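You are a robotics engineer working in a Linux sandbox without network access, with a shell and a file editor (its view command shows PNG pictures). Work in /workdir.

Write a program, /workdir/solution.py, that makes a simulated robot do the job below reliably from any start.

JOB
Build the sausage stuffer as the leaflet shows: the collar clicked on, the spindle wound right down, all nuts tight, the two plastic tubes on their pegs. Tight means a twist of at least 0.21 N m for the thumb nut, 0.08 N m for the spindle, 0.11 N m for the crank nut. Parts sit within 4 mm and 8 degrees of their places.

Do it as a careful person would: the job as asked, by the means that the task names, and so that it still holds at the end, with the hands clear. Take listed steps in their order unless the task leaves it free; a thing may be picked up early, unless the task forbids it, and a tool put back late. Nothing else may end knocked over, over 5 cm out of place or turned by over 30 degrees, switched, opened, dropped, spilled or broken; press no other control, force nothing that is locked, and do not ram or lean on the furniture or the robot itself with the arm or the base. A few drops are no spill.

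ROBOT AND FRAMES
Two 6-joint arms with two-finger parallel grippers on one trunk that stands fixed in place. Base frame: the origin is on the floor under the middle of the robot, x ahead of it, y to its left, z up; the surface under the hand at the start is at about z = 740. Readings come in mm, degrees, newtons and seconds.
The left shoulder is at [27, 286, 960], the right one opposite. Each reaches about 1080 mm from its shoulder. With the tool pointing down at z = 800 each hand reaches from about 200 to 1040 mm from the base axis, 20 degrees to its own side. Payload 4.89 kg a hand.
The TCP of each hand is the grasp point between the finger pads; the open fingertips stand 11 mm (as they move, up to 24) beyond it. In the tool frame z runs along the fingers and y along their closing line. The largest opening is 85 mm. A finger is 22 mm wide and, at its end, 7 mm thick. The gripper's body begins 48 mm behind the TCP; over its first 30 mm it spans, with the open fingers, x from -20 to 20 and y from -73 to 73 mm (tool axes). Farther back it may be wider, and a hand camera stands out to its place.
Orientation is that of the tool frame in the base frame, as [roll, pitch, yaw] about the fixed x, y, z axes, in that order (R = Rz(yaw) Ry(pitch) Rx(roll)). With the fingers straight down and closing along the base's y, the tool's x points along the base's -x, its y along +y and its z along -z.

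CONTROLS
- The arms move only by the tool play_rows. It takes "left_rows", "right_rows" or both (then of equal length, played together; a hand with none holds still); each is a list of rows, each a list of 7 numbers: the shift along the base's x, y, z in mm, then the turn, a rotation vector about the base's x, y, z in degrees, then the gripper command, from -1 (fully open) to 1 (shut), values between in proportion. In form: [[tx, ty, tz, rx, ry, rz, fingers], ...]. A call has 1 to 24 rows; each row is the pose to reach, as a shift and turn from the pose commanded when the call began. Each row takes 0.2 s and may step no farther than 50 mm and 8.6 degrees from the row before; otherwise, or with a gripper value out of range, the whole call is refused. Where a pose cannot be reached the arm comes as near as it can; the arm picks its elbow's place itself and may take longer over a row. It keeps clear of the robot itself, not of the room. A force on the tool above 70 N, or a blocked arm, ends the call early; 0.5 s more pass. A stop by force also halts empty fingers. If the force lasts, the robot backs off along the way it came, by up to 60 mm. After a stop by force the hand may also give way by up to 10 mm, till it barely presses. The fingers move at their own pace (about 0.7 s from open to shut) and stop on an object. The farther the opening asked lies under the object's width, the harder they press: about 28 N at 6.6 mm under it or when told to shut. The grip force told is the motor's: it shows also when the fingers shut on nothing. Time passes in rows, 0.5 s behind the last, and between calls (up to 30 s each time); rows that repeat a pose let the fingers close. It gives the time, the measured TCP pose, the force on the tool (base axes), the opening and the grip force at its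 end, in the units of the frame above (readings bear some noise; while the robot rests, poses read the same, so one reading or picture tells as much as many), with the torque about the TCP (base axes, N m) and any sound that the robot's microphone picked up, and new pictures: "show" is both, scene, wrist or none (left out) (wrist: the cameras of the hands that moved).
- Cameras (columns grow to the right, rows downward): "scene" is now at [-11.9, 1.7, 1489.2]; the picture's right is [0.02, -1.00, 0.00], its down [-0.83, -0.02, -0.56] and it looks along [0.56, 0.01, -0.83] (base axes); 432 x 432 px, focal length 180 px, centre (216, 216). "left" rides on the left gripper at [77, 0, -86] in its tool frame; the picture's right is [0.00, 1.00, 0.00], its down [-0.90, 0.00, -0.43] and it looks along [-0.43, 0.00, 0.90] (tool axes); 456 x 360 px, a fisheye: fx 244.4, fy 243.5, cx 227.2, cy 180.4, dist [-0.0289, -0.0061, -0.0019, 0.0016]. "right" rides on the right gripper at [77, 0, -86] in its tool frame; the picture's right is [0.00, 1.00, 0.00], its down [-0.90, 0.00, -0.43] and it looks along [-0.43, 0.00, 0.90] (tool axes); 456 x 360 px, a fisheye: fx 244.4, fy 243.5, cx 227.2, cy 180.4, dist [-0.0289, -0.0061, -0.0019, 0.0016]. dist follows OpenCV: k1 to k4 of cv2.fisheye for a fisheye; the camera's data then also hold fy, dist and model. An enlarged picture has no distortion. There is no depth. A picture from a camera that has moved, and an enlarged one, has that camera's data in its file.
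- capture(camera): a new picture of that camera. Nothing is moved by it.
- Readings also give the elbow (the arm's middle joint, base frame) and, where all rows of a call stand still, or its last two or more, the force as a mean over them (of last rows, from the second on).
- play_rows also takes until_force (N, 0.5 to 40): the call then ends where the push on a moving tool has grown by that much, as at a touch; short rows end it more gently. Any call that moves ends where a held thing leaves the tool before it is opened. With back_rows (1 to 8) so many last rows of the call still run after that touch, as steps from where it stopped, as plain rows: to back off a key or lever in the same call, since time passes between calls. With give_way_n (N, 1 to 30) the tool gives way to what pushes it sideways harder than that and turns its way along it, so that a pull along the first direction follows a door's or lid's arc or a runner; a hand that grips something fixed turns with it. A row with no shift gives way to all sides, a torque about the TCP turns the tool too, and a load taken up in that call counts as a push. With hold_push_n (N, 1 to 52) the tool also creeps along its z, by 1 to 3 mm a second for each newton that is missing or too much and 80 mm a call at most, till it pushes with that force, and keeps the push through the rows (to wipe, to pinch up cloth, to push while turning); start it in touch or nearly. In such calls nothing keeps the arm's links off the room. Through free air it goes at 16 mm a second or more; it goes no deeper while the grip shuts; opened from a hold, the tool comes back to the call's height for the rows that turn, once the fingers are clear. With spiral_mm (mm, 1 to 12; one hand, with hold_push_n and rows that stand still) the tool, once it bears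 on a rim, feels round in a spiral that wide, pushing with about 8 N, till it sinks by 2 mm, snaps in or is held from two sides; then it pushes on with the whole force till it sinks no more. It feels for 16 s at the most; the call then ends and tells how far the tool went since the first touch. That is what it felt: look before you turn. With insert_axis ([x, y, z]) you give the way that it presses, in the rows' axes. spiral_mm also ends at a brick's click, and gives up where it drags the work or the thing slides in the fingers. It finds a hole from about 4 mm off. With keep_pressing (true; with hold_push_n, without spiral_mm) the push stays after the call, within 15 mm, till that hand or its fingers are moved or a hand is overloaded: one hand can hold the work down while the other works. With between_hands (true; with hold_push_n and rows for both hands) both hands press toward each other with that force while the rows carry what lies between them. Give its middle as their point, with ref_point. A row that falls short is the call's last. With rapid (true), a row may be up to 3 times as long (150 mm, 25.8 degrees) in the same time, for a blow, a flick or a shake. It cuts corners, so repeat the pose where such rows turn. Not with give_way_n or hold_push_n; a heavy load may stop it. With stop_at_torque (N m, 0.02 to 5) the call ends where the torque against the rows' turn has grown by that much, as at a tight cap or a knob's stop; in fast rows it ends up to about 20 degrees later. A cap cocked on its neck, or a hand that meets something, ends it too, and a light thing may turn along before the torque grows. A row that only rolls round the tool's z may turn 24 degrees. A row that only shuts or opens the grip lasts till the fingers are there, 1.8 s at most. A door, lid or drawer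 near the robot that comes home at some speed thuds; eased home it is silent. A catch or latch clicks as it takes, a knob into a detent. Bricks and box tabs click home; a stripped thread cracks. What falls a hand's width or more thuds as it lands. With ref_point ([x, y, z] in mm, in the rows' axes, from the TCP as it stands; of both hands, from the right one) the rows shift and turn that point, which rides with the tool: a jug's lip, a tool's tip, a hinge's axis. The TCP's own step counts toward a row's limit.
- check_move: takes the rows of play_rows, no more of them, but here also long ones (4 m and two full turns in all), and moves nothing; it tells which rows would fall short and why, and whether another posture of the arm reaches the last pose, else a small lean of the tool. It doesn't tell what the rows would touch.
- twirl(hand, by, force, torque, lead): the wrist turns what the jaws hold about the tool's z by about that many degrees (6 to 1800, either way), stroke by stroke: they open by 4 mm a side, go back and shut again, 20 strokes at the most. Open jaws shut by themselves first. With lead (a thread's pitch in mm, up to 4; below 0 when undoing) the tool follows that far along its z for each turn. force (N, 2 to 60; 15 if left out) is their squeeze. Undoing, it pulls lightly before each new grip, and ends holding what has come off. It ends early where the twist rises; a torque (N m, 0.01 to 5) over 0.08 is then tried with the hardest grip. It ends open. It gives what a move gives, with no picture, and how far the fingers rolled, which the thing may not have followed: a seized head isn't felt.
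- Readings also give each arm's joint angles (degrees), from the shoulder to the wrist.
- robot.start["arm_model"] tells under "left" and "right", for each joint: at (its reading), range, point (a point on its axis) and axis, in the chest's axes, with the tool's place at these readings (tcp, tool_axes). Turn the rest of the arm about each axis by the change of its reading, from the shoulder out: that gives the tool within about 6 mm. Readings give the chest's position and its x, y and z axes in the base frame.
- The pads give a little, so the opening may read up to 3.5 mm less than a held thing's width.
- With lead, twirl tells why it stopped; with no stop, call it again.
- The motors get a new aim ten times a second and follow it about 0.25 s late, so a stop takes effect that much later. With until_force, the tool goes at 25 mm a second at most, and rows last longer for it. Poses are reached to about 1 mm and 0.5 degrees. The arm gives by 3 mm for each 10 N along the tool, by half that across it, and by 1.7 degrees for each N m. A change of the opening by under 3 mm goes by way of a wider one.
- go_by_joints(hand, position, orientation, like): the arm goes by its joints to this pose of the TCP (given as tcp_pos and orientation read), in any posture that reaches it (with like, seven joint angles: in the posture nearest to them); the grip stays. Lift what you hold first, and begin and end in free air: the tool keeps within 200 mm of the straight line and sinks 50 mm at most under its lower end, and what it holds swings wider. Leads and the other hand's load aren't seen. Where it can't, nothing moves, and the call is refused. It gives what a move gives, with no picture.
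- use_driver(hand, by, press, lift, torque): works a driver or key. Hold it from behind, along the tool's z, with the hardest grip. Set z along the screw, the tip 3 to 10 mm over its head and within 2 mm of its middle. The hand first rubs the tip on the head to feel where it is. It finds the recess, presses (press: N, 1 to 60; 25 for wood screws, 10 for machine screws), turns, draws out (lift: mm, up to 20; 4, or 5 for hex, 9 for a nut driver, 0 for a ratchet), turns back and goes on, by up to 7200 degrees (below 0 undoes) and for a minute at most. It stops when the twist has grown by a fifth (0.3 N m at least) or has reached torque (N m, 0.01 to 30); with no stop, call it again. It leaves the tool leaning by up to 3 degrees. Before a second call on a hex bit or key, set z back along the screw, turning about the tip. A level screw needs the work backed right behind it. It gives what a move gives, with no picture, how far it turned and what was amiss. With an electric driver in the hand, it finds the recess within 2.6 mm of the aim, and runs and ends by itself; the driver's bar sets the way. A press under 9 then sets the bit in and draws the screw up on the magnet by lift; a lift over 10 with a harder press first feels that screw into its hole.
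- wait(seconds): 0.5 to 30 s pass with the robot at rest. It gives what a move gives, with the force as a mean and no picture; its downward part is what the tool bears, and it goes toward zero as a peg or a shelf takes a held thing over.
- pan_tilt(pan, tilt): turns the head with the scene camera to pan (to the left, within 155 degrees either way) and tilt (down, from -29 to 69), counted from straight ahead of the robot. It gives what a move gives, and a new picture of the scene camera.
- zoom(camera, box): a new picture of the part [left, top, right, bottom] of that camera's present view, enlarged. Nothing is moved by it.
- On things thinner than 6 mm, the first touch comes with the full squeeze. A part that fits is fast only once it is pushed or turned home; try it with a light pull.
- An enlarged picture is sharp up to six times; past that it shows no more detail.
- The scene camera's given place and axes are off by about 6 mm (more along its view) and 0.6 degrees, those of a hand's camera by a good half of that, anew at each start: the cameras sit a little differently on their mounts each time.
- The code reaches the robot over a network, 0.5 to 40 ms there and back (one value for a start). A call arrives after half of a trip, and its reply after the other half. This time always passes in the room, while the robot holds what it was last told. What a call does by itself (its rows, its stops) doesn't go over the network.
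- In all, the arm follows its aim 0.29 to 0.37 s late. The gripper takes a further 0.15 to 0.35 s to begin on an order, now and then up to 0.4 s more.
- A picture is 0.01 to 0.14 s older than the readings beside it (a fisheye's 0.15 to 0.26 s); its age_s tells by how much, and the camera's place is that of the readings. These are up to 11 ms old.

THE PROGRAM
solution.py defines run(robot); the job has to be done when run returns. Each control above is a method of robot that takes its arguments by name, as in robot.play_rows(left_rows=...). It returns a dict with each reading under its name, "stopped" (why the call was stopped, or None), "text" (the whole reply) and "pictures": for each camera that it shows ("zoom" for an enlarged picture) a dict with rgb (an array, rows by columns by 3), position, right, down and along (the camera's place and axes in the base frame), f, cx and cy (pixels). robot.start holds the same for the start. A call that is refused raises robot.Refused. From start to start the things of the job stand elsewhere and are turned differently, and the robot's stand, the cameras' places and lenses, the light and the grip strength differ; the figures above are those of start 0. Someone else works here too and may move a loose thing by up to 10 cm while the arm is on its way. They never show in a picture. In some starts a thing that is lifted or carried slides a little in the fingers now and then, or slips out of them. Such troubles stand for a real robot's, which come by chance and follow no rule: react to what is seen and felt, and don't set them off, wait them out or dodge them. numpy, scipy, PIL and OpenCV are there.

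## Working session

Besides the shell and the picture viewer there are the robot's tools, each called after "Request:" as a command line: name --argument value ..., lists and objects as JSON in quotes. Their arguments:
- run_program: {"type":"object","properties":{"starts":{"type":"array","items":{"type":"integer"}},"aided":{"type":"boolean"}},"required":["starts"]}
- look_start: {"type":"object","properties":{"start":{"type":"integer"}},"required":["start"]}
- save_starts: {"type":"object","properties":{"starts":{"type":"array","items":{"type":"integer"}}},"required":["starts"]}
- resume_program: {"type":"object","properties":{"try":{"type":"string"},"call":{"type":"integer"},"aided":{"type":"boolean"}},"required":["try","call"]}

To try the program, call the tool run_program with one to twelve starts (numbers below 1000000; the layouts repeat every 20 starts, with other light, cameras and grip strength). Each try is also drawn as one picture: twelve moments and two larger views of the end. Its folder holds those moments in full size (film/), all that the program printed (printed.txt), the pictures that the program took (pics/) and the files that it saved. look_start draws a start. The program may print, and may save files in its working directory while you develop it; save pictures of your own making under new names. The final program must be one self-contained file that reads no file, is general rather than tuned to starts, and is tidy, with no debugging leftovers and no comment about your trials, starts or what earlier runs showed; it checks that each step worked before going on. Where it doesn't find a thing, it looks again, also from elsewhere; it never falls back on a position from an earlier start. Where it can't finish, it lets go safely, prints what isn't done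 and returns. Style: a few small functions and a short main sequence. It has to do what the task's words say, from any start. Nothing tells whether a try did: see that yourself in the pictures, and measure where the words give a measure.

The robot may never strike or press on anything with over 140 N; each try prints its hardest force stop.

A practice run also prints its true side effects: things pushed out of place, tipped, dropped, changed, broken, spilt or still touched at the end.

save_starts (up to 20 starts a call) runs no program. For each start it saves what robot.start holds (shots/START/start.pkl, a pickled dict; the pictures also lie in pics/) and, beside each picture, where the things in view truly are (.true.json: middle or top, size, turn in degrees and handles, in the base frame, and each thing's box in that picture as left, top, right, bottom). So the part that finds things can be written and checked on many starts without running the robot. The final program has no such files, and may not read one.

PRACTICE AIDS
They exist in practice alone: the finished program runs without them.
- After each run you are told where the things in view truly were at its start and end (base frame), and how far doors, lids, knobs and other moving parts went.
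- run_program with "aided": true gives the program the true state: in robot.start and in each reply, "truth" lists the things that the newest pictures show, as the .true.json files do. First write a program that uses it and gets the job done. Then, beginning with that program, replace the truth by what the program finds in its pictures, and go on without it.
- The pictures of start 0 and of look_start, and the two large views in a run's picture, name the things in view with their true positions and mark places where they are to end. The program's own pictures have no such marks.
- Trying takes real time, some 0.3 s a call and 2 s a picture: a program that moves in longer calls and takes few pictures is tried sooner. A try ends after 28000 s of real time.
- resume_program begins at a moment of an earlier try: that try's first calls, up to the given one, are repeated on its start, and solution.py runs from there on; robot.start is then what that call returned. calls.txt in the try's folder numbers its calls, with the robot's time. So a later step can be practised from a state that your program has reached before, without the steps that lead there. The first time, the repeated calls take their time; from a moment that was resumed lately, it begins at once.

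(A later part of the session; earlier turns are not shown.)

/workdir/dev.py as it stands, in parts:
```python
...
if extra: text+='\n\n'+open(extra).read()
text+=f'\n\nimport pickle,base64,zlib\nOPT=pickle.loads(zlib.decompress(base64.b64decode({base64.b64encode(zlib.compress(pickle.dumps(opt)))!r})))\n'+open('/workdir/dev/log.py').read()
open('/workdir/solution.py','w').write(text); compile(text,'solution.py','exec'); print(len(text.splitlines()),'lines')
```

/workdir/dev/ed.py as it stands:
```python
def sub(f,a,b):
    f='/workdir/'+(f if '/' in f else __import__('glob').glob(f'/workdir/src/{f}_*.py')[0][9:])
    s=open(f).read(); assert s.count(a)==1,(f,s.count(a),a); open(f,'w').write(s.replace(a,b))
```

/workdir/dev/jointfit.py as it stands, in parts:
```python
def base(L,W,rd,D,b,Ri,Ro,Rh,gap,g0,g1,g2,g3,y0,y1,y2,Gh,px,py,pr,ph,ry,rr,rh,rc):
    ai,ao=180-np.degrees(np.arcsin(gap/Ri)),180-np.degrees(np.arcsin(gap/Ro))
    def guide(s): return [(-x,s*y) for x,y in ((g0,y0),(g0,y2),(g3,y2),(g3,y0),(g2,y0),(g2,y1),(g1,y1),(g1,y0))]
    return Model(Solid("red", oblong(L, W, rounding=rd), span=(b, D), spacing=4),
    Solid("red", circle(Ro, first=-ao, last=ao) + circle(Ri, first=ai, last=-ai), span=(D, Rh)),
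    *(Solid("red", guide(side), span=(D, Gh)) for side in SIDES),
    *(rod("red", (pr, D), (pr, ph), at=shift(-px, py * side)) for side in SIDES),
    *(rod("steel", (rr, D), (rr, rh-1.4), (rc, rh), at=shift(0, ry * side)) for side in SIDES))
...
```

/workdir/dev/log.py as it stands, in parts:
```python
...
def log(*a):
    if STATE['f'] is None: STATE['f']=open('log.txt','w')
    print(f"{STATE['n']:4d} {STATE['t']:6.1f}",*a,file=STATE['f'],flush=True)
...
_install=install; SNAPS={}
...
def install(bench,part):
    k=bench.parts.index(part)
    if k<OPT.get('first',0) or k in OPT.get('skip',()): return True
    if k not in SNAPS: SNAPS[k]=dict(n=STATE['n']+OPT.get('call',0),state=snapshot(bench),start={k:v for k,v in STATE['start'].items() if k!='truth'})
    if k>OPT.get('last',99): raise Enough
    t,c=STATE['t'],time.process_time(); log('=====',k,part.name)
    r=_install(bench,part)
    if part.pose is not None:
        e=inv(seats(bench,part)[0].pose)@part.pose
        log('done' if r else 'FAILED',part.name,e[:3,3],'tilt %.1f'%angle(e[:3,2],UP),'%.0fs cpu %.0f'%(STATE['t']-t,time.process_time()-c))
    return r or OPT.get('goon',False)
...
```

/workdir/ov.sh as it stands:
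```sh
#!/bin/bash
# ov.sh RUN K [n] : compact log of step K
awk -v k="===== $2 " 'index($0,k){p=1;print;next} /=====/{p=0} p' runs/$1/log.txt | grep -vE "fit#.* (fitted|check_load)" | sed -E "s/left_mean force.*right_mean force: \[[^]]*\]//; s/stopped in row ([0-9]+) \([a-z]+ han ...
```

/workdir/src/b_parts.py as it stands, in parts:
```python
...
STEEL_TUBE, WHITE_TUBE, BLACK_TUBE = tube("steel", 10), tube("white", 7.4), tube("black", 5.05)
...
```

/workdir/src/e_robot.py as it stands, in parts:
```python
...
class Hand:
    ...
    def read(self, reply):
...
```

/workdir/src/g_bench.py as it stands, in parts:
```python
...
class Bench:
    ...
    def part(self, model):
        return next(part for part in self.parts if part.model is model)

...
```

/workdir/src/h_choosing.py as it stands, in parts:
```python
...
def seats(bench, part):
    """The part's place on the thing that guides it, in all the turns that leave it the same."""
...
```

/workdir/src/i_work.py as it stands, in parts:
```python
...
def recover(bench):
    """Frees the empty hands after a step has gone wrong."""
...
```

Request:
run_program --starts '[403,412,414,423,408,410,413,400,419,409]'

```text
start 403: the program ran to its end; ended at 141 s after 72 calls; force stops 0; side effects: stuffer barrel is still touched; picture: runs/028_start403/film.png
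truly, at the start (base frame, mm): stuffer base middle [680.0, -180.0, 825.0], turned -90.0 degrees; stuffer barrel middle [716.0, 19.0, 790.0], turned -95.0 degrees; steel tube middle [524.0, 4.0, 766.0], turned -95.0 degrees; locking fork middle [636.0, 15.0, 777.0], turned -95.0 degrees; piston middle [741.0, 167.0, 794.0], turned -95.0 degrees; piston seal middle [511.0, -161.0, 744.0], turned -107.0 degrees; seal plate middle [637.0, 175.0, 765.0], turned -95.0 degrees; stuffer bridge middle [685.0, -420.0, 765.0], turned -90.0 degrees; spacer middle [760.0, -350.0, 810.0], turned -90.0 degrees; washer middle [615.0, -350.0, 757.0], turned -90.0 degrees; white tube middle [792.0, -490.0, 790.0], turned -94.0 degrees; spacer middle [760.0, -405.0, 810.0], turned -90.0 degrees; washer middle [615.0, -405.0, 757.0], turned -90.0 degrees; black tube middle [702.0, -672.0, 782.0], turned 54.0 degrees; crank middle [538.0, -356.0, 771.0], turned -84.0 degrees; stem collar middle [583.0, 61.0, 755.0], turned 88.0 degrees
truly, at the end (base frame, mm): stuffer base middle [680.0, -180.0, 825.0], turned -90.0 degrees; stuffer barrel middle [715.0, 18.0, 790.0], turned -95.0 degrees; steel tube middle [524.0, 4.0, 766.0], turned -95.0 degrees; locking fork middle [636.0, 15.0, 777.0], turned -95.0 degrees; piston middle [741.0, 167.0, 794.0], turned -95.0 degrees; piston seal middle [511.0, -161.0, 744.0], turned -107.0 degrees; seal plate middle [637.0, 175.0, 765.0], turned -95.0 degrees; stuffer bridge middle [685.0, -420.0, 765.0], turned -90.0 degrees; spacer middle [760.0, -350.0, 810.0], turned -90.0 degrees; washer middle [615.0, -350.0, 757.0], turned -90.0 degrees; white tube middle [792.0, -490.0, 790.0], turned -94.0 degrees; spacer middle [760.0, -405.0,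 810.0], turned -90.0 degrees; washer middle [615.0, -405.0, 757.0], turned -90.0 degrees; black tube middle [702.0, -672.0, 782.0], turned 54.0 degrees; crank middle [538.0, -356.0, 771.0], turned -84.0 degrees; stem collar middle [583.0, 61.0, 755.0], turned 88.0 degrees
CRASH TypeError("'NoneType' object is not subscriptable") [('hover', 1871), ('g', 1857), ('hover', 1591), ('g', 1857), ('draw_out', 1578), ('seats', 1294)]
t 141 cpu 50 rss 233

start 412: the program ran to its end; ended at 148 s after 71 calls; force stops 0; side effects: stuffer barrel is still touched; picture: runs/028_start412/film.png
truly, at the start (base frame, mm): stuffer base middle [483.0, -76.0, 825.0], turned 84.0 degrees; stuffer barrel middle [621.0, 115.0, 790.0], turned -93.0 degrees; steel tube middle [430.0, 94.0, 766.0], turned -93.0 degrees; locking fork middle [542.0, 109.0, 777.0], turned -93.0 degrees; piston middle [641.0, 265.0, 794.0], turned -93.0 degrees; piston seal middle [372.0, 285.0, 755.0], turned -66.0 degrees; seal plate middle [527.0, 281.0, 765.0], turned -58.0 degrees; stuffer bridge middle [597.0, -294.0, 765.0], turned 93.0 degrees; spacer middle [660.0, -250.0, 810.0], turned -90.0 degrees; washer middle [515.0, -250.0, 757.0], turned -90.0 degrees; white tube middle [767.0, -387.0, 752.0], turned 98.0 degrees; spacer middle [660.0, -305.0, 810.0], turned -90.0 degrees; washer middle [515.0, -305.0, 757.0], turned -90.0 degrees; black tube middle [629.0, -465.0, 790.0], turned 10.0 degrees; crank middle [729.0, -515.0, 763.0], turned -55.0 degrees; stem collar middle [401.0, 196.0, 755.0], turned -82.0 degrees
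truly, at the end (base frame, mm): stuffer base middle [483.0, -76.0, 825.0], turned 84.0 degrees; stuffer barrel middle [621.0, 116.0, 790.0], turned -92.0 degrees; steel tube middle [430.0, 94.0, 766.0], turned -93.0 degrees; locking fork middle [542.0, 109.0, 777.0], turned -93.0 degrees; piston middle [641.0, 265.0, 794.0], turned -93.0 degrees; piston seal middle [372.0, 285.0, 755.0], turned -66.0 degrees; seal plate middle [527.0, 281.0, 765.0], turned -58.0 degrees; stuffer bridge middle [597.0, -294.0, 765.0], turned 93.0 degrees; spacer middle [660.0, -250.0, 810.0], turned -90.0 degrees; washer middle [515.0, -250.0, 757.0], turned -90.0 degrees; white tube middle [767.0, -387.0, 752.0], turned 98.0 degrees; spacer middle [660.0, -305.0, 810.0], turned -90.0 degrees; washer middle [515.0, -305.0, 757.0], turned -90.0 degrees; black tube middle [629.0, -465.0, 790.0], turned 10.0 degrees; crank middle [729.0, -515.0, 763.0], turned -55.0 degrees; stem collar middle [401.0, 196.0, 755.0], turned -82.0 degrees
CRASH TypeError("'NoneType' object is not subscriptable") [('hover', 1871), ('g', 1857), ('hover', 1591), ('g', 1857), ('draw_out', 1578), ('seats', 1294)]
t 148 cpu 55 rss 233

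start 414: the program ran to its end; ended at 145 s after 72 calls; force stops 0; side effects: stuffer barrel is still touched; picture: runs/028_start414/film.png
truly, at the start (base frame, mm): stuffer base middle [566.0, -163.0, 825.0], turned -92.0 degrees; stuffer barrel middle [634.0, 20.0, 790.0], turned -90.0 degrees; steel tube middle [444.0, -10.0, 766.0], turned -90.0 degrees; locking fork middle [555.0, 10.0, 777.0], turned -90.0 degrees; piston middle [647.0, 170.0, 794.0], turned -90.0 degrees; piston seal middle [373.0, 228.0, 753.0], turned -50.0 degrees; seal plate middle [502.0, 200.0, 765.0], turned -10.0 degrees; stuffer bridge middle [564.0, -378.0, 765.0], turned 120.0 degrees; spacer middle [660.0, -350.0, 810.0], turned -90.0 degrees; washer middle [515.0, -350.0, 757.0], turned -90.0 degrees; white tube middle [670.0, -527.0, 790.0], turned -104.0 degrees; spacer middle [660.0, -405.0, 810.0], turned -90.0 degrees; washer middle [515.0, -405.0, 757.0], turned -90.0 degrees; black tube middle [703.0, -613.0, 782.0], turned 76.0 degrees; crank middle [517.0, -592.0, 759.0], turned 10.0 degrees; stem collar middle [523.0, 58.0, 755.0], turned 28.0 degrees
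truly, at the end (base frame, mm): stuffer base middle [566.0, -163.0, 825.0], turned -92.0 degrees; stuffer barrel middle [632.0, 19.0, 790.0], turned -90.0 degrees; steel tube middle [444.0, -10.0, 766.0], turned -90.0 degrees; locking fork middle [555.0, 10.0, 777.0], turned -90.0 degrees; piston middle [647.0, 170.0, 794.0], turned -90.0 degrees; piston seal middle [373.0, 228.0, 753.0], turned -50.0 degrees; seal plate middle [502.0, 200.0, 765.0], turned -10.0 degrees; stuffer bridge middle [564.0, -378.0, 765.0], turned 120.0 degrees; spacer middle [660.0, -350.0, 810.0], turned -90.0 degrees; washer middle [515.0, -350.0, 757.0], turned -90.0 degrees; white tube middle [670.0, -527.0, 790.0], turned -104.0 degrees; spacer middle [660.0, -405.0, 810.0], turned -90.0 degrees; washer middle [515.0, -405.0, 757.0], turned -90.0 degrees; black tube middle [703.0, -613.0, 782.0], turned 76.0 degrees; crank middle [517.0, -592.0, 759.0], turned 10.0 degrees; stem collar middle [523.0, 58.0, 755.0], turned 28.0 degrees
CRASH TypeError("'NoneType' object is not subscriptable") [('hover', 1871), ('g', 1857), ('hover', 1591), ('g', 1857), ('draw_out', 1578), ('seats', 1294)]
t 146 cpu 58 rss 234

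start 423: the program ran to its end; ended at 144 s after 72 calls; force stops 0; side effects: stuffer barrel is still touched; picture: runs/028_start423/film.png
truly, at the start (base frame, mm): stuffer base middle [680.0, -180.0, 825.0], turned -90.0 degrees; stuffer barrel middle [716.0, 19.0, 790.0], turned -95.0 degrees; steel tube middle [524.0, 4.0, 766.0], turned -95.0 degrees; locking fork middle [636.0, 15.0, 777.0], turned -95.0 degrees; piston middle [741.0, 167.0, 794.0], turned -95.0 degrees; piston seal middle [511.0, -161.0, 744.0], turned -107.0 degrees; seal plate middle [637.0, 175.0, 765.0], turned -95.0 degrees; stuffer bridge middle [685.0, -420.0, 765.0], turned -90.0 degrees; spacer middle [760.0, -350.0, 810.0], turned -90.0 degrees; washer middle [615.0, -350.0, 757.0], turned -90.0 degrees; white tube middle [792.0, -490.0, 790.0], turned -94.0 degrees; spacer middle [760.0, -405.0, 810.0], turned -90.0 degrees; washer middle [615.0, -405.0, 757.0], turned -90.0 degrees; black tube middle [702.0, -672.0, 782.0], turned 54.0 degrees; crank middle [538.0, -356.0, 771.0], turned -84.0 degrees; stem collar middle [583.0, 61.0, 755.0], turned 88.0 degrees
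truly, at the end (base frame, mm): stuffer base middle [680.0, -180.0, 825.0], turned -90.0 degrees; stuffer barrel middle [716.0, 19.0, 790.0], turned -94.0 degrees; steel tube middle [524.0, 4.0, 766.0], turned -95.0 degrees; locking fork middle [636.0, 15.0, 777.0], turned -95.0 degrees; piston middle [741.0, 167.0, 794.0], turned -95.0 degrees; piston seal middle [511.0, -161.0, 744.0], turned -107.0 degrees; seal plate middle [637.0, 175.0, 765.0], turned -95.0 degrees; stuffer bridge middle [685.0, -420.0, 765.0], turned -90.0 degrees; spacer middle [760.0, -350.0, 810.0], turned -90.0 degrees; washer middle [615.0, -350.0, 757.0], turned -90.0 degrees; white tube middle [792.0, -490.0, 790.0], turned -94.0 degrees; spacer middle [760.0, -405.0, 810.0], turned -90.0 degrees; washer middle [615.0, -405.0, 757.0], turned -90.0 degrees; black tube middle [702.0, -672.0, 782.0], turned 54.0 degrees; crank middle [538.0, -356.0, 771.0], turned -84.0 degrees; stem collar middle [583.0, 61.0, 755.0], turned 88.0 degrees
CRASH TypeError("'NoneType' object is not subscriptable") [('hover', 1871), ('g', 1857), ('hover', 1591), ('g', 1857), ('draw_out', 1578), ('seats', 1294)]
t 144 cpu 49 rss 243

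start 408: the program ran to its end; ended at 138 s after 71 calls; force stops 0; side effects: stuffer barrel is still touched; picture: runs/028_start408/film.png
truly, at the start (base frame, mm): stuffer base middle [530.0, 20.0, 825.0], turned -90.0 degrees; stuffer barrel middle [340.0, 12.0, 782.0], turned -44.0 degrees; steel tube middle [391.0, 206.0, 766.0], turned -91.0 degrees; locking fork middle [503.0, 224.0, 777.0], turned -91.0 degrees; piston middle [597.0, 383.0, 794.0], turned -91.0 degrees; piston seal middle [355.0, 367.0, 756.0], turned -170.0 degrees; seal plate middle [493.0, 385.0, 765.0], turned -91.0 degrees; stuffer bridge middle [539.0, -187.0, 765.0], turned -103.0 degrees; spacer middle [610.0, -150.0, 810.0], turned -90.0 degrees; washer middle [465.0, -150.0, 757.0], turned -90.0 degrees; white tube middle [610.0, -290.0, 790.0], turned -90.0 degrees; spacer middle [610.0, -205.0, 810.0], turned -90.0 degrees; washer middle [465.0, -205.0, 757.0], turned -90.0 degrees; black tube middle [654.0, -476.0, 782.0], turned -2.0 degrees; crank middle [305.0, -371.0, 768.0], turned 68.0 degrees; stem collar middle [474.0, 286.0, 755.0], turned 76.0 degrees
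truly, at the end (base frame, mm): stuffer base middle [530.0, 20.0, 825.0], turned -90.0 degrees; stuffer barrel middle [340.0, 11.0, 782.0], turned -46.0 degrees; steel tube middle [391.0, 206.0, 766.0], turned -91.0 degrees; locking fork middle [503.0, 224.0, 777.0], turned -91.0 degrees; piston middle [597.0, 383.0, 794.0], turned -91.0 degrees; piston seal middle [355.0, 367.0, 756.0], turned -170.0 degrees; seal plate middle [493.0, 385.0, 765.0], turned -91.0 degrees; stuffer bridge middle [539.0, -187.0, 765.0], turned -103.0 degrees; spacer middle [610.0, -150.0, 810.0], turned -90.0 degrees; washer middle [465.0, -150.0, 757.0], turned -90.0 degrees; white tube middle [610.0, -290.0, 790.0], turned -90.0 degrees; spacer middle [610.0, -205.0, 810.0], turned -90.0 degrees; washer middle [465.0, -205.0, 757.0], turned -90.0 degrees; black tube middle [654.0, -476.0, 782.0], turned -2.0 degrees; crank middle [305.0, -371.0, 768.0], turned 68.0 degrees; stem collar middle [474.0, 286.0, 755.0], turned 76.0 degrees
CRASH TypeError("'NoneType' object is not subscriptable") [('hover', 1871), ('g', 1857), ('hover', 1591), ('g', 1857), ('draw_out', 1578), ('seats', 1294)]
t 138 cpu 48 rss 234

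start 410: the program ran to its end; ended at 145 s after 71 calls; force stops 0; side effects: stuffer barrel is still touched; picture: runs/028_start410/film.png
truly, at the start (base frame, mm): stuffer base middle [554.0, -96.0, 825.0], turned -92.0 degrees; stuffer barrel middle [634.0, 120.0, 790.0], turned -90.0 degrees; steel tube middle [444.0, 90.0, 766.0], turned -90.0 degrees; locking fork middle [555.0, 110.0, 777.0], turned -90.0 degrees; piston middle [647.0, 270.0, 794.0], turned -90.0 degrees; piston seal middle [391.0, 355.0, 749.0], turned -154.0 degrees; seal plate middle [543.0, 270.0, 765.0], turned -90.0 degrees; stuffer bridge middle [585.0, -320.0, 765.0], turned -90.0 degrees; spacer middle [660.0, -250.0, 810.0], turned -90.0 degrees; washer middle [515.0, -250.0, 757.0], turned -90.0 degrees; white tube middle [672.0, -359.0, 790.0], turned -139.0 degrees; spacer middle [660.0, -305.0, 810.0], turned -90.0 degrees; washer middle [515.0, -305.0, 757.0], turned -90.0 degrees; black tube middle [673.0, -556.0, 751.0], turned -4.0 degrees; crank middle [478.0, -477.0, 771.0], turned 170.0 degrees; stem collar middle [346.0, 147.0, 747.0], turned -173.0 degrees
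truly, at the end (base frame, mm): stuffer base middle [554.0, -96.0, 825.0], turned -92.0 degrees; stuffer barrel middle [632.0, 118.0, 790.0], turned -91.0 degrees; steel tube middle [444.0, 90.0, 766.0], turned -90.0 degrees; locking fork middle [555.0, 110.0, 777.0], turned -90.0 degrees; piston middle [647.0, 270.0, 794.0], turned -90.0 degrees; piston seal middle [391.0, 355.0, 749.0], turned -154.0 degrees; seal plate middle [543.0, 270.0, 765.0], turned -90.0 degrees; stuffer bridge middle [585.0, -320.0, 765.0], turned -90.0 degrees; spacer middle [660.0, -250.0, 810.0], turned -90.0 degrees; washer middle [515.0, -250.0, 757.0], turned -90.0 degrees; white tube middle [672.0, -359.0, 790.0], turned -139.0 degrees; spacer middle [660.0, -305.0, 810.0], turned -90.0 degrees; washer middle [515.0, -305.0, 757.0], turned -90.0 degrees; black tube middle [673.0, -556.0, 751.0], turned -4.0 degrees; crank middle [478.0, -477.0, 771.0], turned 170.0 degrees; stem collar middle [346.0, 147.0, 747.0], turned -173.0 degrees
CRASH TypeError("'NoneType' object is not subscriptable") [('hover', 1871), ('g', 1857), ('hover', 1591), ('g', 1857), ('draw_out', 1578), ('seats', 1294)]
t 145 cpu 54 rss 234

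start 413: the program ran to its end; ended at 144 s after 71 calls; force stops 0; side effects: stuffer barrel is still touched; picture: runs/028_start413/film.png
truly, at the start (base frame, mm): stuffer base middle [500.0, -34.0, 825.0], turned -90.0 degrees; stuffer barrel middle [561.0, 154.0, 790.0], turned -94.0 degrees; steel tube middle [370.0, 136.0, 766.0], turned -94.0 degrees; locking fork middle [481.0, 149.0, 777.0], turned -94.0 degrees; piston middle [583.0, 303.0, 794.0], turned -94.0 degrees; piston seal middle [332.0, 343.0, 755.0], turned 33.0 degrees; seal plate middle [466.0, 403.0, 754.0], turned 38.0 degrees; stuffer bridge middle [535.0, -270.0, 765.0], turned -90.0 degrees; spacer middle [610.0, -200.0, 810.0], turned -90.0 degrees; washer middle [465.0, -200.0, 757.0], turned -90.0 degrees; white tube middle [601.0, -314.0, 790.0], turned -171.0 degrees; spacer middle [610.0, -255.0, 810.0], turned -90.0 degrees; washer middle [465.0, -255.0, 757.0], turned -90.0 degrees; black tube middle [511.0, -511.0, 751.0], turned -172.0 degrees; crank middle [673.0, -415.0, 763.0], turned 68.0 degrees; stem collar middle [421.0, 199.0, 755.0], turned -45.0 degrees
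truly, at the end (base frame, mm): stuffer base middle [500.0, -34.0, 825.0], turned -90.0 degrees; stuffer barrel middle [561.0, 154.0, 790.0], turned -93.0 degrees; steel tube middle [370.0, 136.0, 766.0], turned -94.0 degrees; locking fork middle [481.0, 149.0, 777.0], turned -94.0 degrees; piston middle [583.0, 303.0, 794.0], turned -94.0 degrees; piston seal middle [332.0, 343.0, 755.0], turned 33.0 degrees; seal plate middle [466.0, 403.0, 754.0], turned 38.0 degrees; stuffer bridge middle [535.0, -270.0, 765.0], turned -90.0 degrees; spacer middle [610.0, -200.0, 810.0], turned -90.0 degrees; washer middle [465.0, -200.0, 757.0], turned -90.0 degrees; white tube middle [601.0, -314.0, 790.0], turned -171.0 degrees; spacer middle [610.0, -255.0, 810.0], turned -90.0 degrees; washer middle [465.0, -255.0, 757.0], turned -90.0 degrees; black tube middle [511.0, -511.0, 751.0], turned -172.0 degrees; crank middle [673.0, -415.0, 763.0], turned 68.0 degrees; stem collar middle [421.0, 199.0, 755.0], turned -45.0 degrees
CRASH TypeError("'NoneType' object is not subscriptable") [('hover', 1871), ('g', 1857), ('hover', 1591), ('g', 1857), ('draw_out', 1578), ('seats', 1294)]
t 144 cpu 51 rss 234

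start 400: the program ran to its end; ended at 144 s after 71 calls; force stops 0; side effects: stuffer barrel is still touched; picture: runs/028_start400/film.png
truly, at the start (base frame, mm): stuffer base middle [439.0, -39.0, 825.0], turned -96.0 degrees; stuffer barrel middle [532.0, 164.0, 790.0], turned -88.0 degrees; steel tube middle [343.0, 129.0, 766.0], turned -88.0 degrees; locking fork middle [453.0, 152.0, 777.0], turned -88.0 degrees; piston middle [541.0, 314.0, 794.0], turned -88.0 degrees; piston seal middle [303.0, 346.0, 757.0], turned -139.0 degrees; seal plate middle [425.0, 296.0, 765.0], turned -78.0 degrees; stuffer bridge middle [530.0, -369.0, 757.0], turned -95.0 degrees; spacer middle [560.0, -200.0, 810.0], turned -90.0 degrees; washer middle [415.0, -200.0, 757.0], turned -90.0 degrees; white tube middle [660.0, -332.0, 752.0], turned -100.0 degrees; spacer middle [560.0, -255.0, 810.0], turned -90.0 degrees; washer middle [415.0, -255.0, 757.0], turned -90.0 degrees; black tube middle [676.0, -355.0, 782.0], turned 170.0 degrees; crank middle [443.0, -352.0, 775.0], turned -117.0 degrees; stem collar middle [295.0, 246.0, 755.0], turned -55.0 degrees
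truly, at the end (base frame, mm): stuffer base middle [439.0, -39.0, 825.0], turned -96.0 degrees; stuffer barrel middle [529.0, 161.0, 790.0], turned -88.0 degrees; steel tube middle [343.0, 129.0, 766.0], turned -88.0 degrees; locking fork middle [453.0, 152.0, 777.0], turned -88.0 degrees; piston middle [541.0, 314.0, 794.0], turned -88.0 degrees; piston seal middle [303.0, 346.0, 757.0], turned -139.0 degrees; seal plate middle [425.0, 296.0, 765.0], turned -78.0 degrees; stuffer bridge middle [530.0, -369.0, 757.0], turned -95.0 degrees; spacer middle [560.0, -200.0, 810.0], turned -90.0 degrees; washer middle [415.0, -200.0, 757.0], turned -90.0 degrees; white tube middle [660.0, -332.0, 752.0], turned -100.0 degrees; spacer middle [560.0, -255.0, 810.0], turned -90.0 degrees; washer middle [415.0, -255.0, 757.0], turned -90.0 degrees; black tube middle [676.0, -355.0, 782.0], turned 170.0 degrees; crank middle [443.0, -352.0, 775.0], turned -117.0 degrees; stem collar middle [295.0, 246.0, 755.0], turned -55.0 degrees
CRASH TypeError("'NoneType' object is not subscriptable") [('hover', 1871), ('g', 1857), ('hover', 1591), ('g', 1857), ('draw_out', 1578), ('seats', 1294)]
t 144 cpu 53 rss 233

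start 419: the program ran to its end; ended at 147 s after 71 calls; force stops 0; side effects: stuffer barrel is still touched; picture: runs/028_start419/film.png
truly, at the start (base frame, mm): stuffer base middle [463.0, -79.0, 825.0], turned -90.0 degrees; stuffer barrel middle [534.0, 120.0, 790.0], turned -90.0 degrees; steel tube middle [344.0, 90.0, 766.0], turned -90.0 degrees; locking fork middle [455.0, 110.0, 777.0], turned -90.0 degrees; piston middle [547.0, 270.0, 794.0], turned -90.0 degrees; piston seal middle [294.0, -8.0, 744.0], turned -65.0 degrees; seal plate middle [302.0, 189.0, 757.0], turned -77.0 degrees; stuffer bridge middle [528.0, -549.0, 749.0], turned -22.0 degrees; spacer middle [560.0, -250.0, 810.0], turned -90.0 degrees; washer middle [415.0, -250.0, 757.0], turned -90.0 degrees; white tube middle [560.0, -390.0, 790.0], turned -90.0 degrees; spacer middle [560.0, -305.0, 810.0], turned -90.0 degrees; washer middle [415.0, -305.0, 757.0], turned -90.0 degrees; black tube middle [560.0, -460.0, 790.0], turned -90.0 degrees; crank middle [621.0, -352.0, 763.0], turned -107.0 degrees; stem collar middle [463.0, 202.0, 755.0], turned 22.0 degrees
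truly, at the end (base frame, mm): stuffer base middle [463.0, -79.0, 825.0], turned -90.0 degrees; stuffer barrel middle [532.0, 119.0, 790.0], turned -90.0 degrees; steel tube middle [344.0, 90.0, 766.0], turned -90.0 degrees; locking fork middle [455.0, 110.0, 777.0], turned -90.0 degrees; piston middle [547.0, 270.0, 794.0], turned -90.0 degrees; piston seal middle [294.0, -8.0, 744.0], turned -65.0 degrees; seal plate middle [302.0, 189.0, 757.0], turned -77.0 degrees; stuffer bridge middle [528.0, -549.0, 749.0], turned -22.0 degrees; spacer middle [560.0, -250.0, 810.0], turned -90.0 degrees; washer middle [415.0, -250.0, 757.0], turned -90.0 degrees; white tube middle [560.0, -390.0, 790.0], turned -90.0 degrees; spacer middle [560.0, -305.0, 810.0], turned -90.0 degrees; washer middle [415.0, -305.0, 757.0], turned -90.0 degrees; black tube middle [560.0, -460.0, 790.0], turned -90.0 degrees; crank middle [621.0, -352.0, 763.0], turned -107.0 degrees; stem collar middle [463.0, 202.0, 755.0], turned 22.0 degrees
CRASH TypeError("'NoneType' object is not subscriptable") [('hover', 1871), ('g', 1857), ('hover', 1591), ('g', 1857), ('draw_out', 1578), ('seats', 1294)]
t 147 cpu 63 rss 234

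start 409: the program ran to its end; ended at 141 s after 71 calls; force stops 0; side effects: stuffer barrel is still touched; picture: runs/028_start409/film.png
truly, at the start (base frame, mm): stuffer base middle [560.0, -17.0, 825.0], turned -94.0 degrees; stuffer barrel middle [626.0, 179.0, 790.0], turned -88.0 degrees; steel tube middle [438.0, 141.0, 766.0], turned -88.0 degrees; locking fork middle [548.0, 165.0, 777.0], turned -88.0 degrees; piston middle [633.0, 329.0, 794.0], turned -88.0 degrees; piston seal middle [404.0, 415.0, 749.0], turned 128.0 degrees; seal plate middle [523.0, 341.0, 764.0], turned 8.0 degrees; stuffer bridge middle [584.0, -232.0, 765.0], turned 95.0 degrees; spacer middle [660.0, -200.0, 810.0], turned -90.0 degrees; washer middle [515.0, -200.0, 757.0], turned -90.0 degrees; white tube middle [628.0, -412.0, 790.0], turned -164.0 degrees; spacer middle [660.0, -255.0, 810.0], turned -90.0 degrees; washer middle [515.0, -255.0, 757.0], turned -90.0 degrees; black tube middle [724.0, -495.0, 751.0], turned 39.0 degrees; crank middle [759.0, -342.0, 763.0], turned 109.0 degrees; stem collar middle [391.0, 238.0, 755.0], turned -75.0 degrees
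truly, at the end (base frame, mm): stuffer base middle [560.0, -17.0, 825.0], turned -94.0 degrees; stuffer barrel middle [626.0, 178.0, 790.0], turned -87.0 degrees; steel tube middle [438.0, 141.0, 766.0], turned -88.0 degrees; locking fork middle [548.0, 165.0, 777.0], turned -88.0 degrees; piston middle [633.0, 329.0, 794.0], turned -88.0 degrees; piston seal middle [404.0, 415.0, 749.0], turned 128.0 degrees; seal plate middle [523.0, 341.0, 764.0], turned 8.0 degrees; stuffer bridge middle [584.0, -232.0, 765.0], turned 95.0 degrees; spacer middle [660.0, -200.0, 810.0], turned -90.0 degrees; washer middle [515.0, -200.0, 757.0], turned -90.0 degrees; white tube middle [628.0, -412.0, 790.0], turned -164.0 degrees; spacer middle [660.0, -255.0, 810.0], turned -90.0 degrees; washer middle [515.0, -255.0, 757.0], turned -90.0 degrees; black tube middle [724.0, -495.0, 751.0], turned 39.0 degrees; crank middle [759.0, -342.0, 763.0], turned 109.0 degrees; stem collar middle [391.0, 238.0, 755.0], turned -75.0 degrees
CRASH TypeError("'NoneType' object is not subscriptable") [('hover', 1871), ('g', 1857), ('hover', 1591), ('g', 1857), ('draw_out', 1578), ('seats', 1294)]
t 141 cpu 53 rss 233
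```

```bash
cd /workdir; python3 - <<'EOF'
import sys; sys.path.insert(0,'dev')
from ed import sub
sub('i','''    frame = seats(bench, bench.part(STEEL_TUBE))[0].pose
''','''    frame = bench.base.pose @ bench.part(STEEL_TUBE).seat
''')
sub('i','''        except Trouble as trouble:
            print(f"Trouble with''','''        except (Trouble, bench.robot.Refused) as trouble:
            print(f"Trouble with''')
sub('i','''        except Trouble:
            recover(bench)


def run''','''        except (Trouble, bench.robot.Refused):
            recover(bench)


def run''')
sub('i','''    except (Trouble, robot.Refused) as trouble:
        print(f"Had to stop: {trouble}.")''','''    except Exception as error:
        print(f"Had to stop: {error!r}.")''')
EOF
python3 - <<'EOF'
p='/workdir/dev/log.py'; s=open(p).read()
s=s.replace("    r=_install(bench,part)\n","    try: r=_install(bench,part)\n    except Exception:\n        import traceback; log('CRASH',traceback.format_exc()); raise\n")
open(p,'w').write(s)
EOF
python3 dev.py last=4
```

```text
1922 lines
```

Request:
run_program --starts '[403]'

```text
start 403: the program ran to its end; ended at 384 s after 216 calls; force stops 0; side effects: none; picture: runs/029_start403/film.png
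truly, at the start (base frame, mm): stuffer base middle [680.0, -180.0, 825.0], turned -90.0 degrees; stuffer barrel middle [716.0, 19.0, 790.0], turned -95.0 degrees; steel tube middle [524.0, 4.0, 766.0], turned -95.0 degrees; locking fork middle [636.0, 15.0, 777.0], turned -95.0 degrees; piston middle [741.0, 167.0, 794.0], turned -95.0 degrees; piston seal middle [511.0, -161.0, 744.0], turned -107.0 degrees; seal plate middle [637.0, 175.0, 765.0], turned -95.0 degrees; stuffer bridge middle [685.0, -420.0, 765.0], turned -90.0 degrees; spacer middle [760.0, -350.0, 810.0], turned -90.0 degrees; washer middle [615.0, -350.0, 757.0], turned -90.0 degrees; white tube middle [792.0, -490.0, 790.0], turned -94.0 degrees; spacer middle [760.0, -405.0, 810.0], turned -90.0 degrees; washer middle [615.0, -405.0, 757.0], turned -90.0 degrees; black tube middle [702.0, -672.0, 782.0], turned 54.0 degrees; crank middle [538.0, -356.0, 771.0], turned -84.0 degrees; stem collar middle [583.0, 61.0, 755.0], turned 88.0 degrees
truly, at the end (base frame, mm): stuffer base middle [680.0, -180.0, 825.0], turned -90.0 degrees; stuffer barrel middle [667.0, -179.0, 798.0], turned -89.0 degrees; steel tube middle [587.0, -180.0, 773.0], turned -90.0 degrees; locking fork middle [622.0, -181.0, 785.0], turned -90.0 degrees; piston middle [680.0, -179.0, 806.0], turned -3.0 degrees; piston seal middle [680.0, -180.0, 772.0], turned -168.0 degrees; seal plate middle [637.0, 175.0, 765.0], turned -95.0 degrees; stuffer bridge middle [685.0, -420.0, 765.0], turned -90.0 degrees; spacer middle [760.0, -350.0, 810.0], turned -90.0 degrees; washer middle [615.0, -350.0, 757.0], turned -90.0 degrees; white tube middle [792.0, -490.0, 790.0], turned -94.0 degrees; spacer middle [760.0, -405.0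, 810.0], turned -90.0 degrees; washer middle [615.0, -405.0, 757.0], turned -90.0 degrees; black tube middle [702.0, -672.0, 782.0], turned 54.0 degrees; crank middle [538.0, -356.0, 771.0], turned -84.0 degrees; stem collar middle [583.0, 61.0, 755.0], turned 88.0 degrees
t 384 cpu 75 rss 233
```

```bash
cd /workdir; W=150 ./ov.sh 029_start403 4 1,40 | grep -A4 draw_out; python3 dev.py
```

```text
 200 359.4 > draw_out
 201 361.1 5r [-13.4 -0. 2. 0. 0. 0. ] l uf -> [505.3 -124.8 769.5] F [-0.2 0.1 -0.8] w 8.7 39.9 
 202 362.5 4r [0. 0. 30. 0. 0. 0.] l -> [504.5 -126.1 799.9] F [0.5 -1.1 -0.6] w 8.7 40.4 
 204 366.9 16r [211.2 -43.5 106.7 -0.5 -0.2 -62.2] l -> [716.4 -169. 907.5] F [0.1 -0.6 -0.1] w 8.7 39.5 
 204 366.9 > check_host
1922 lines
```

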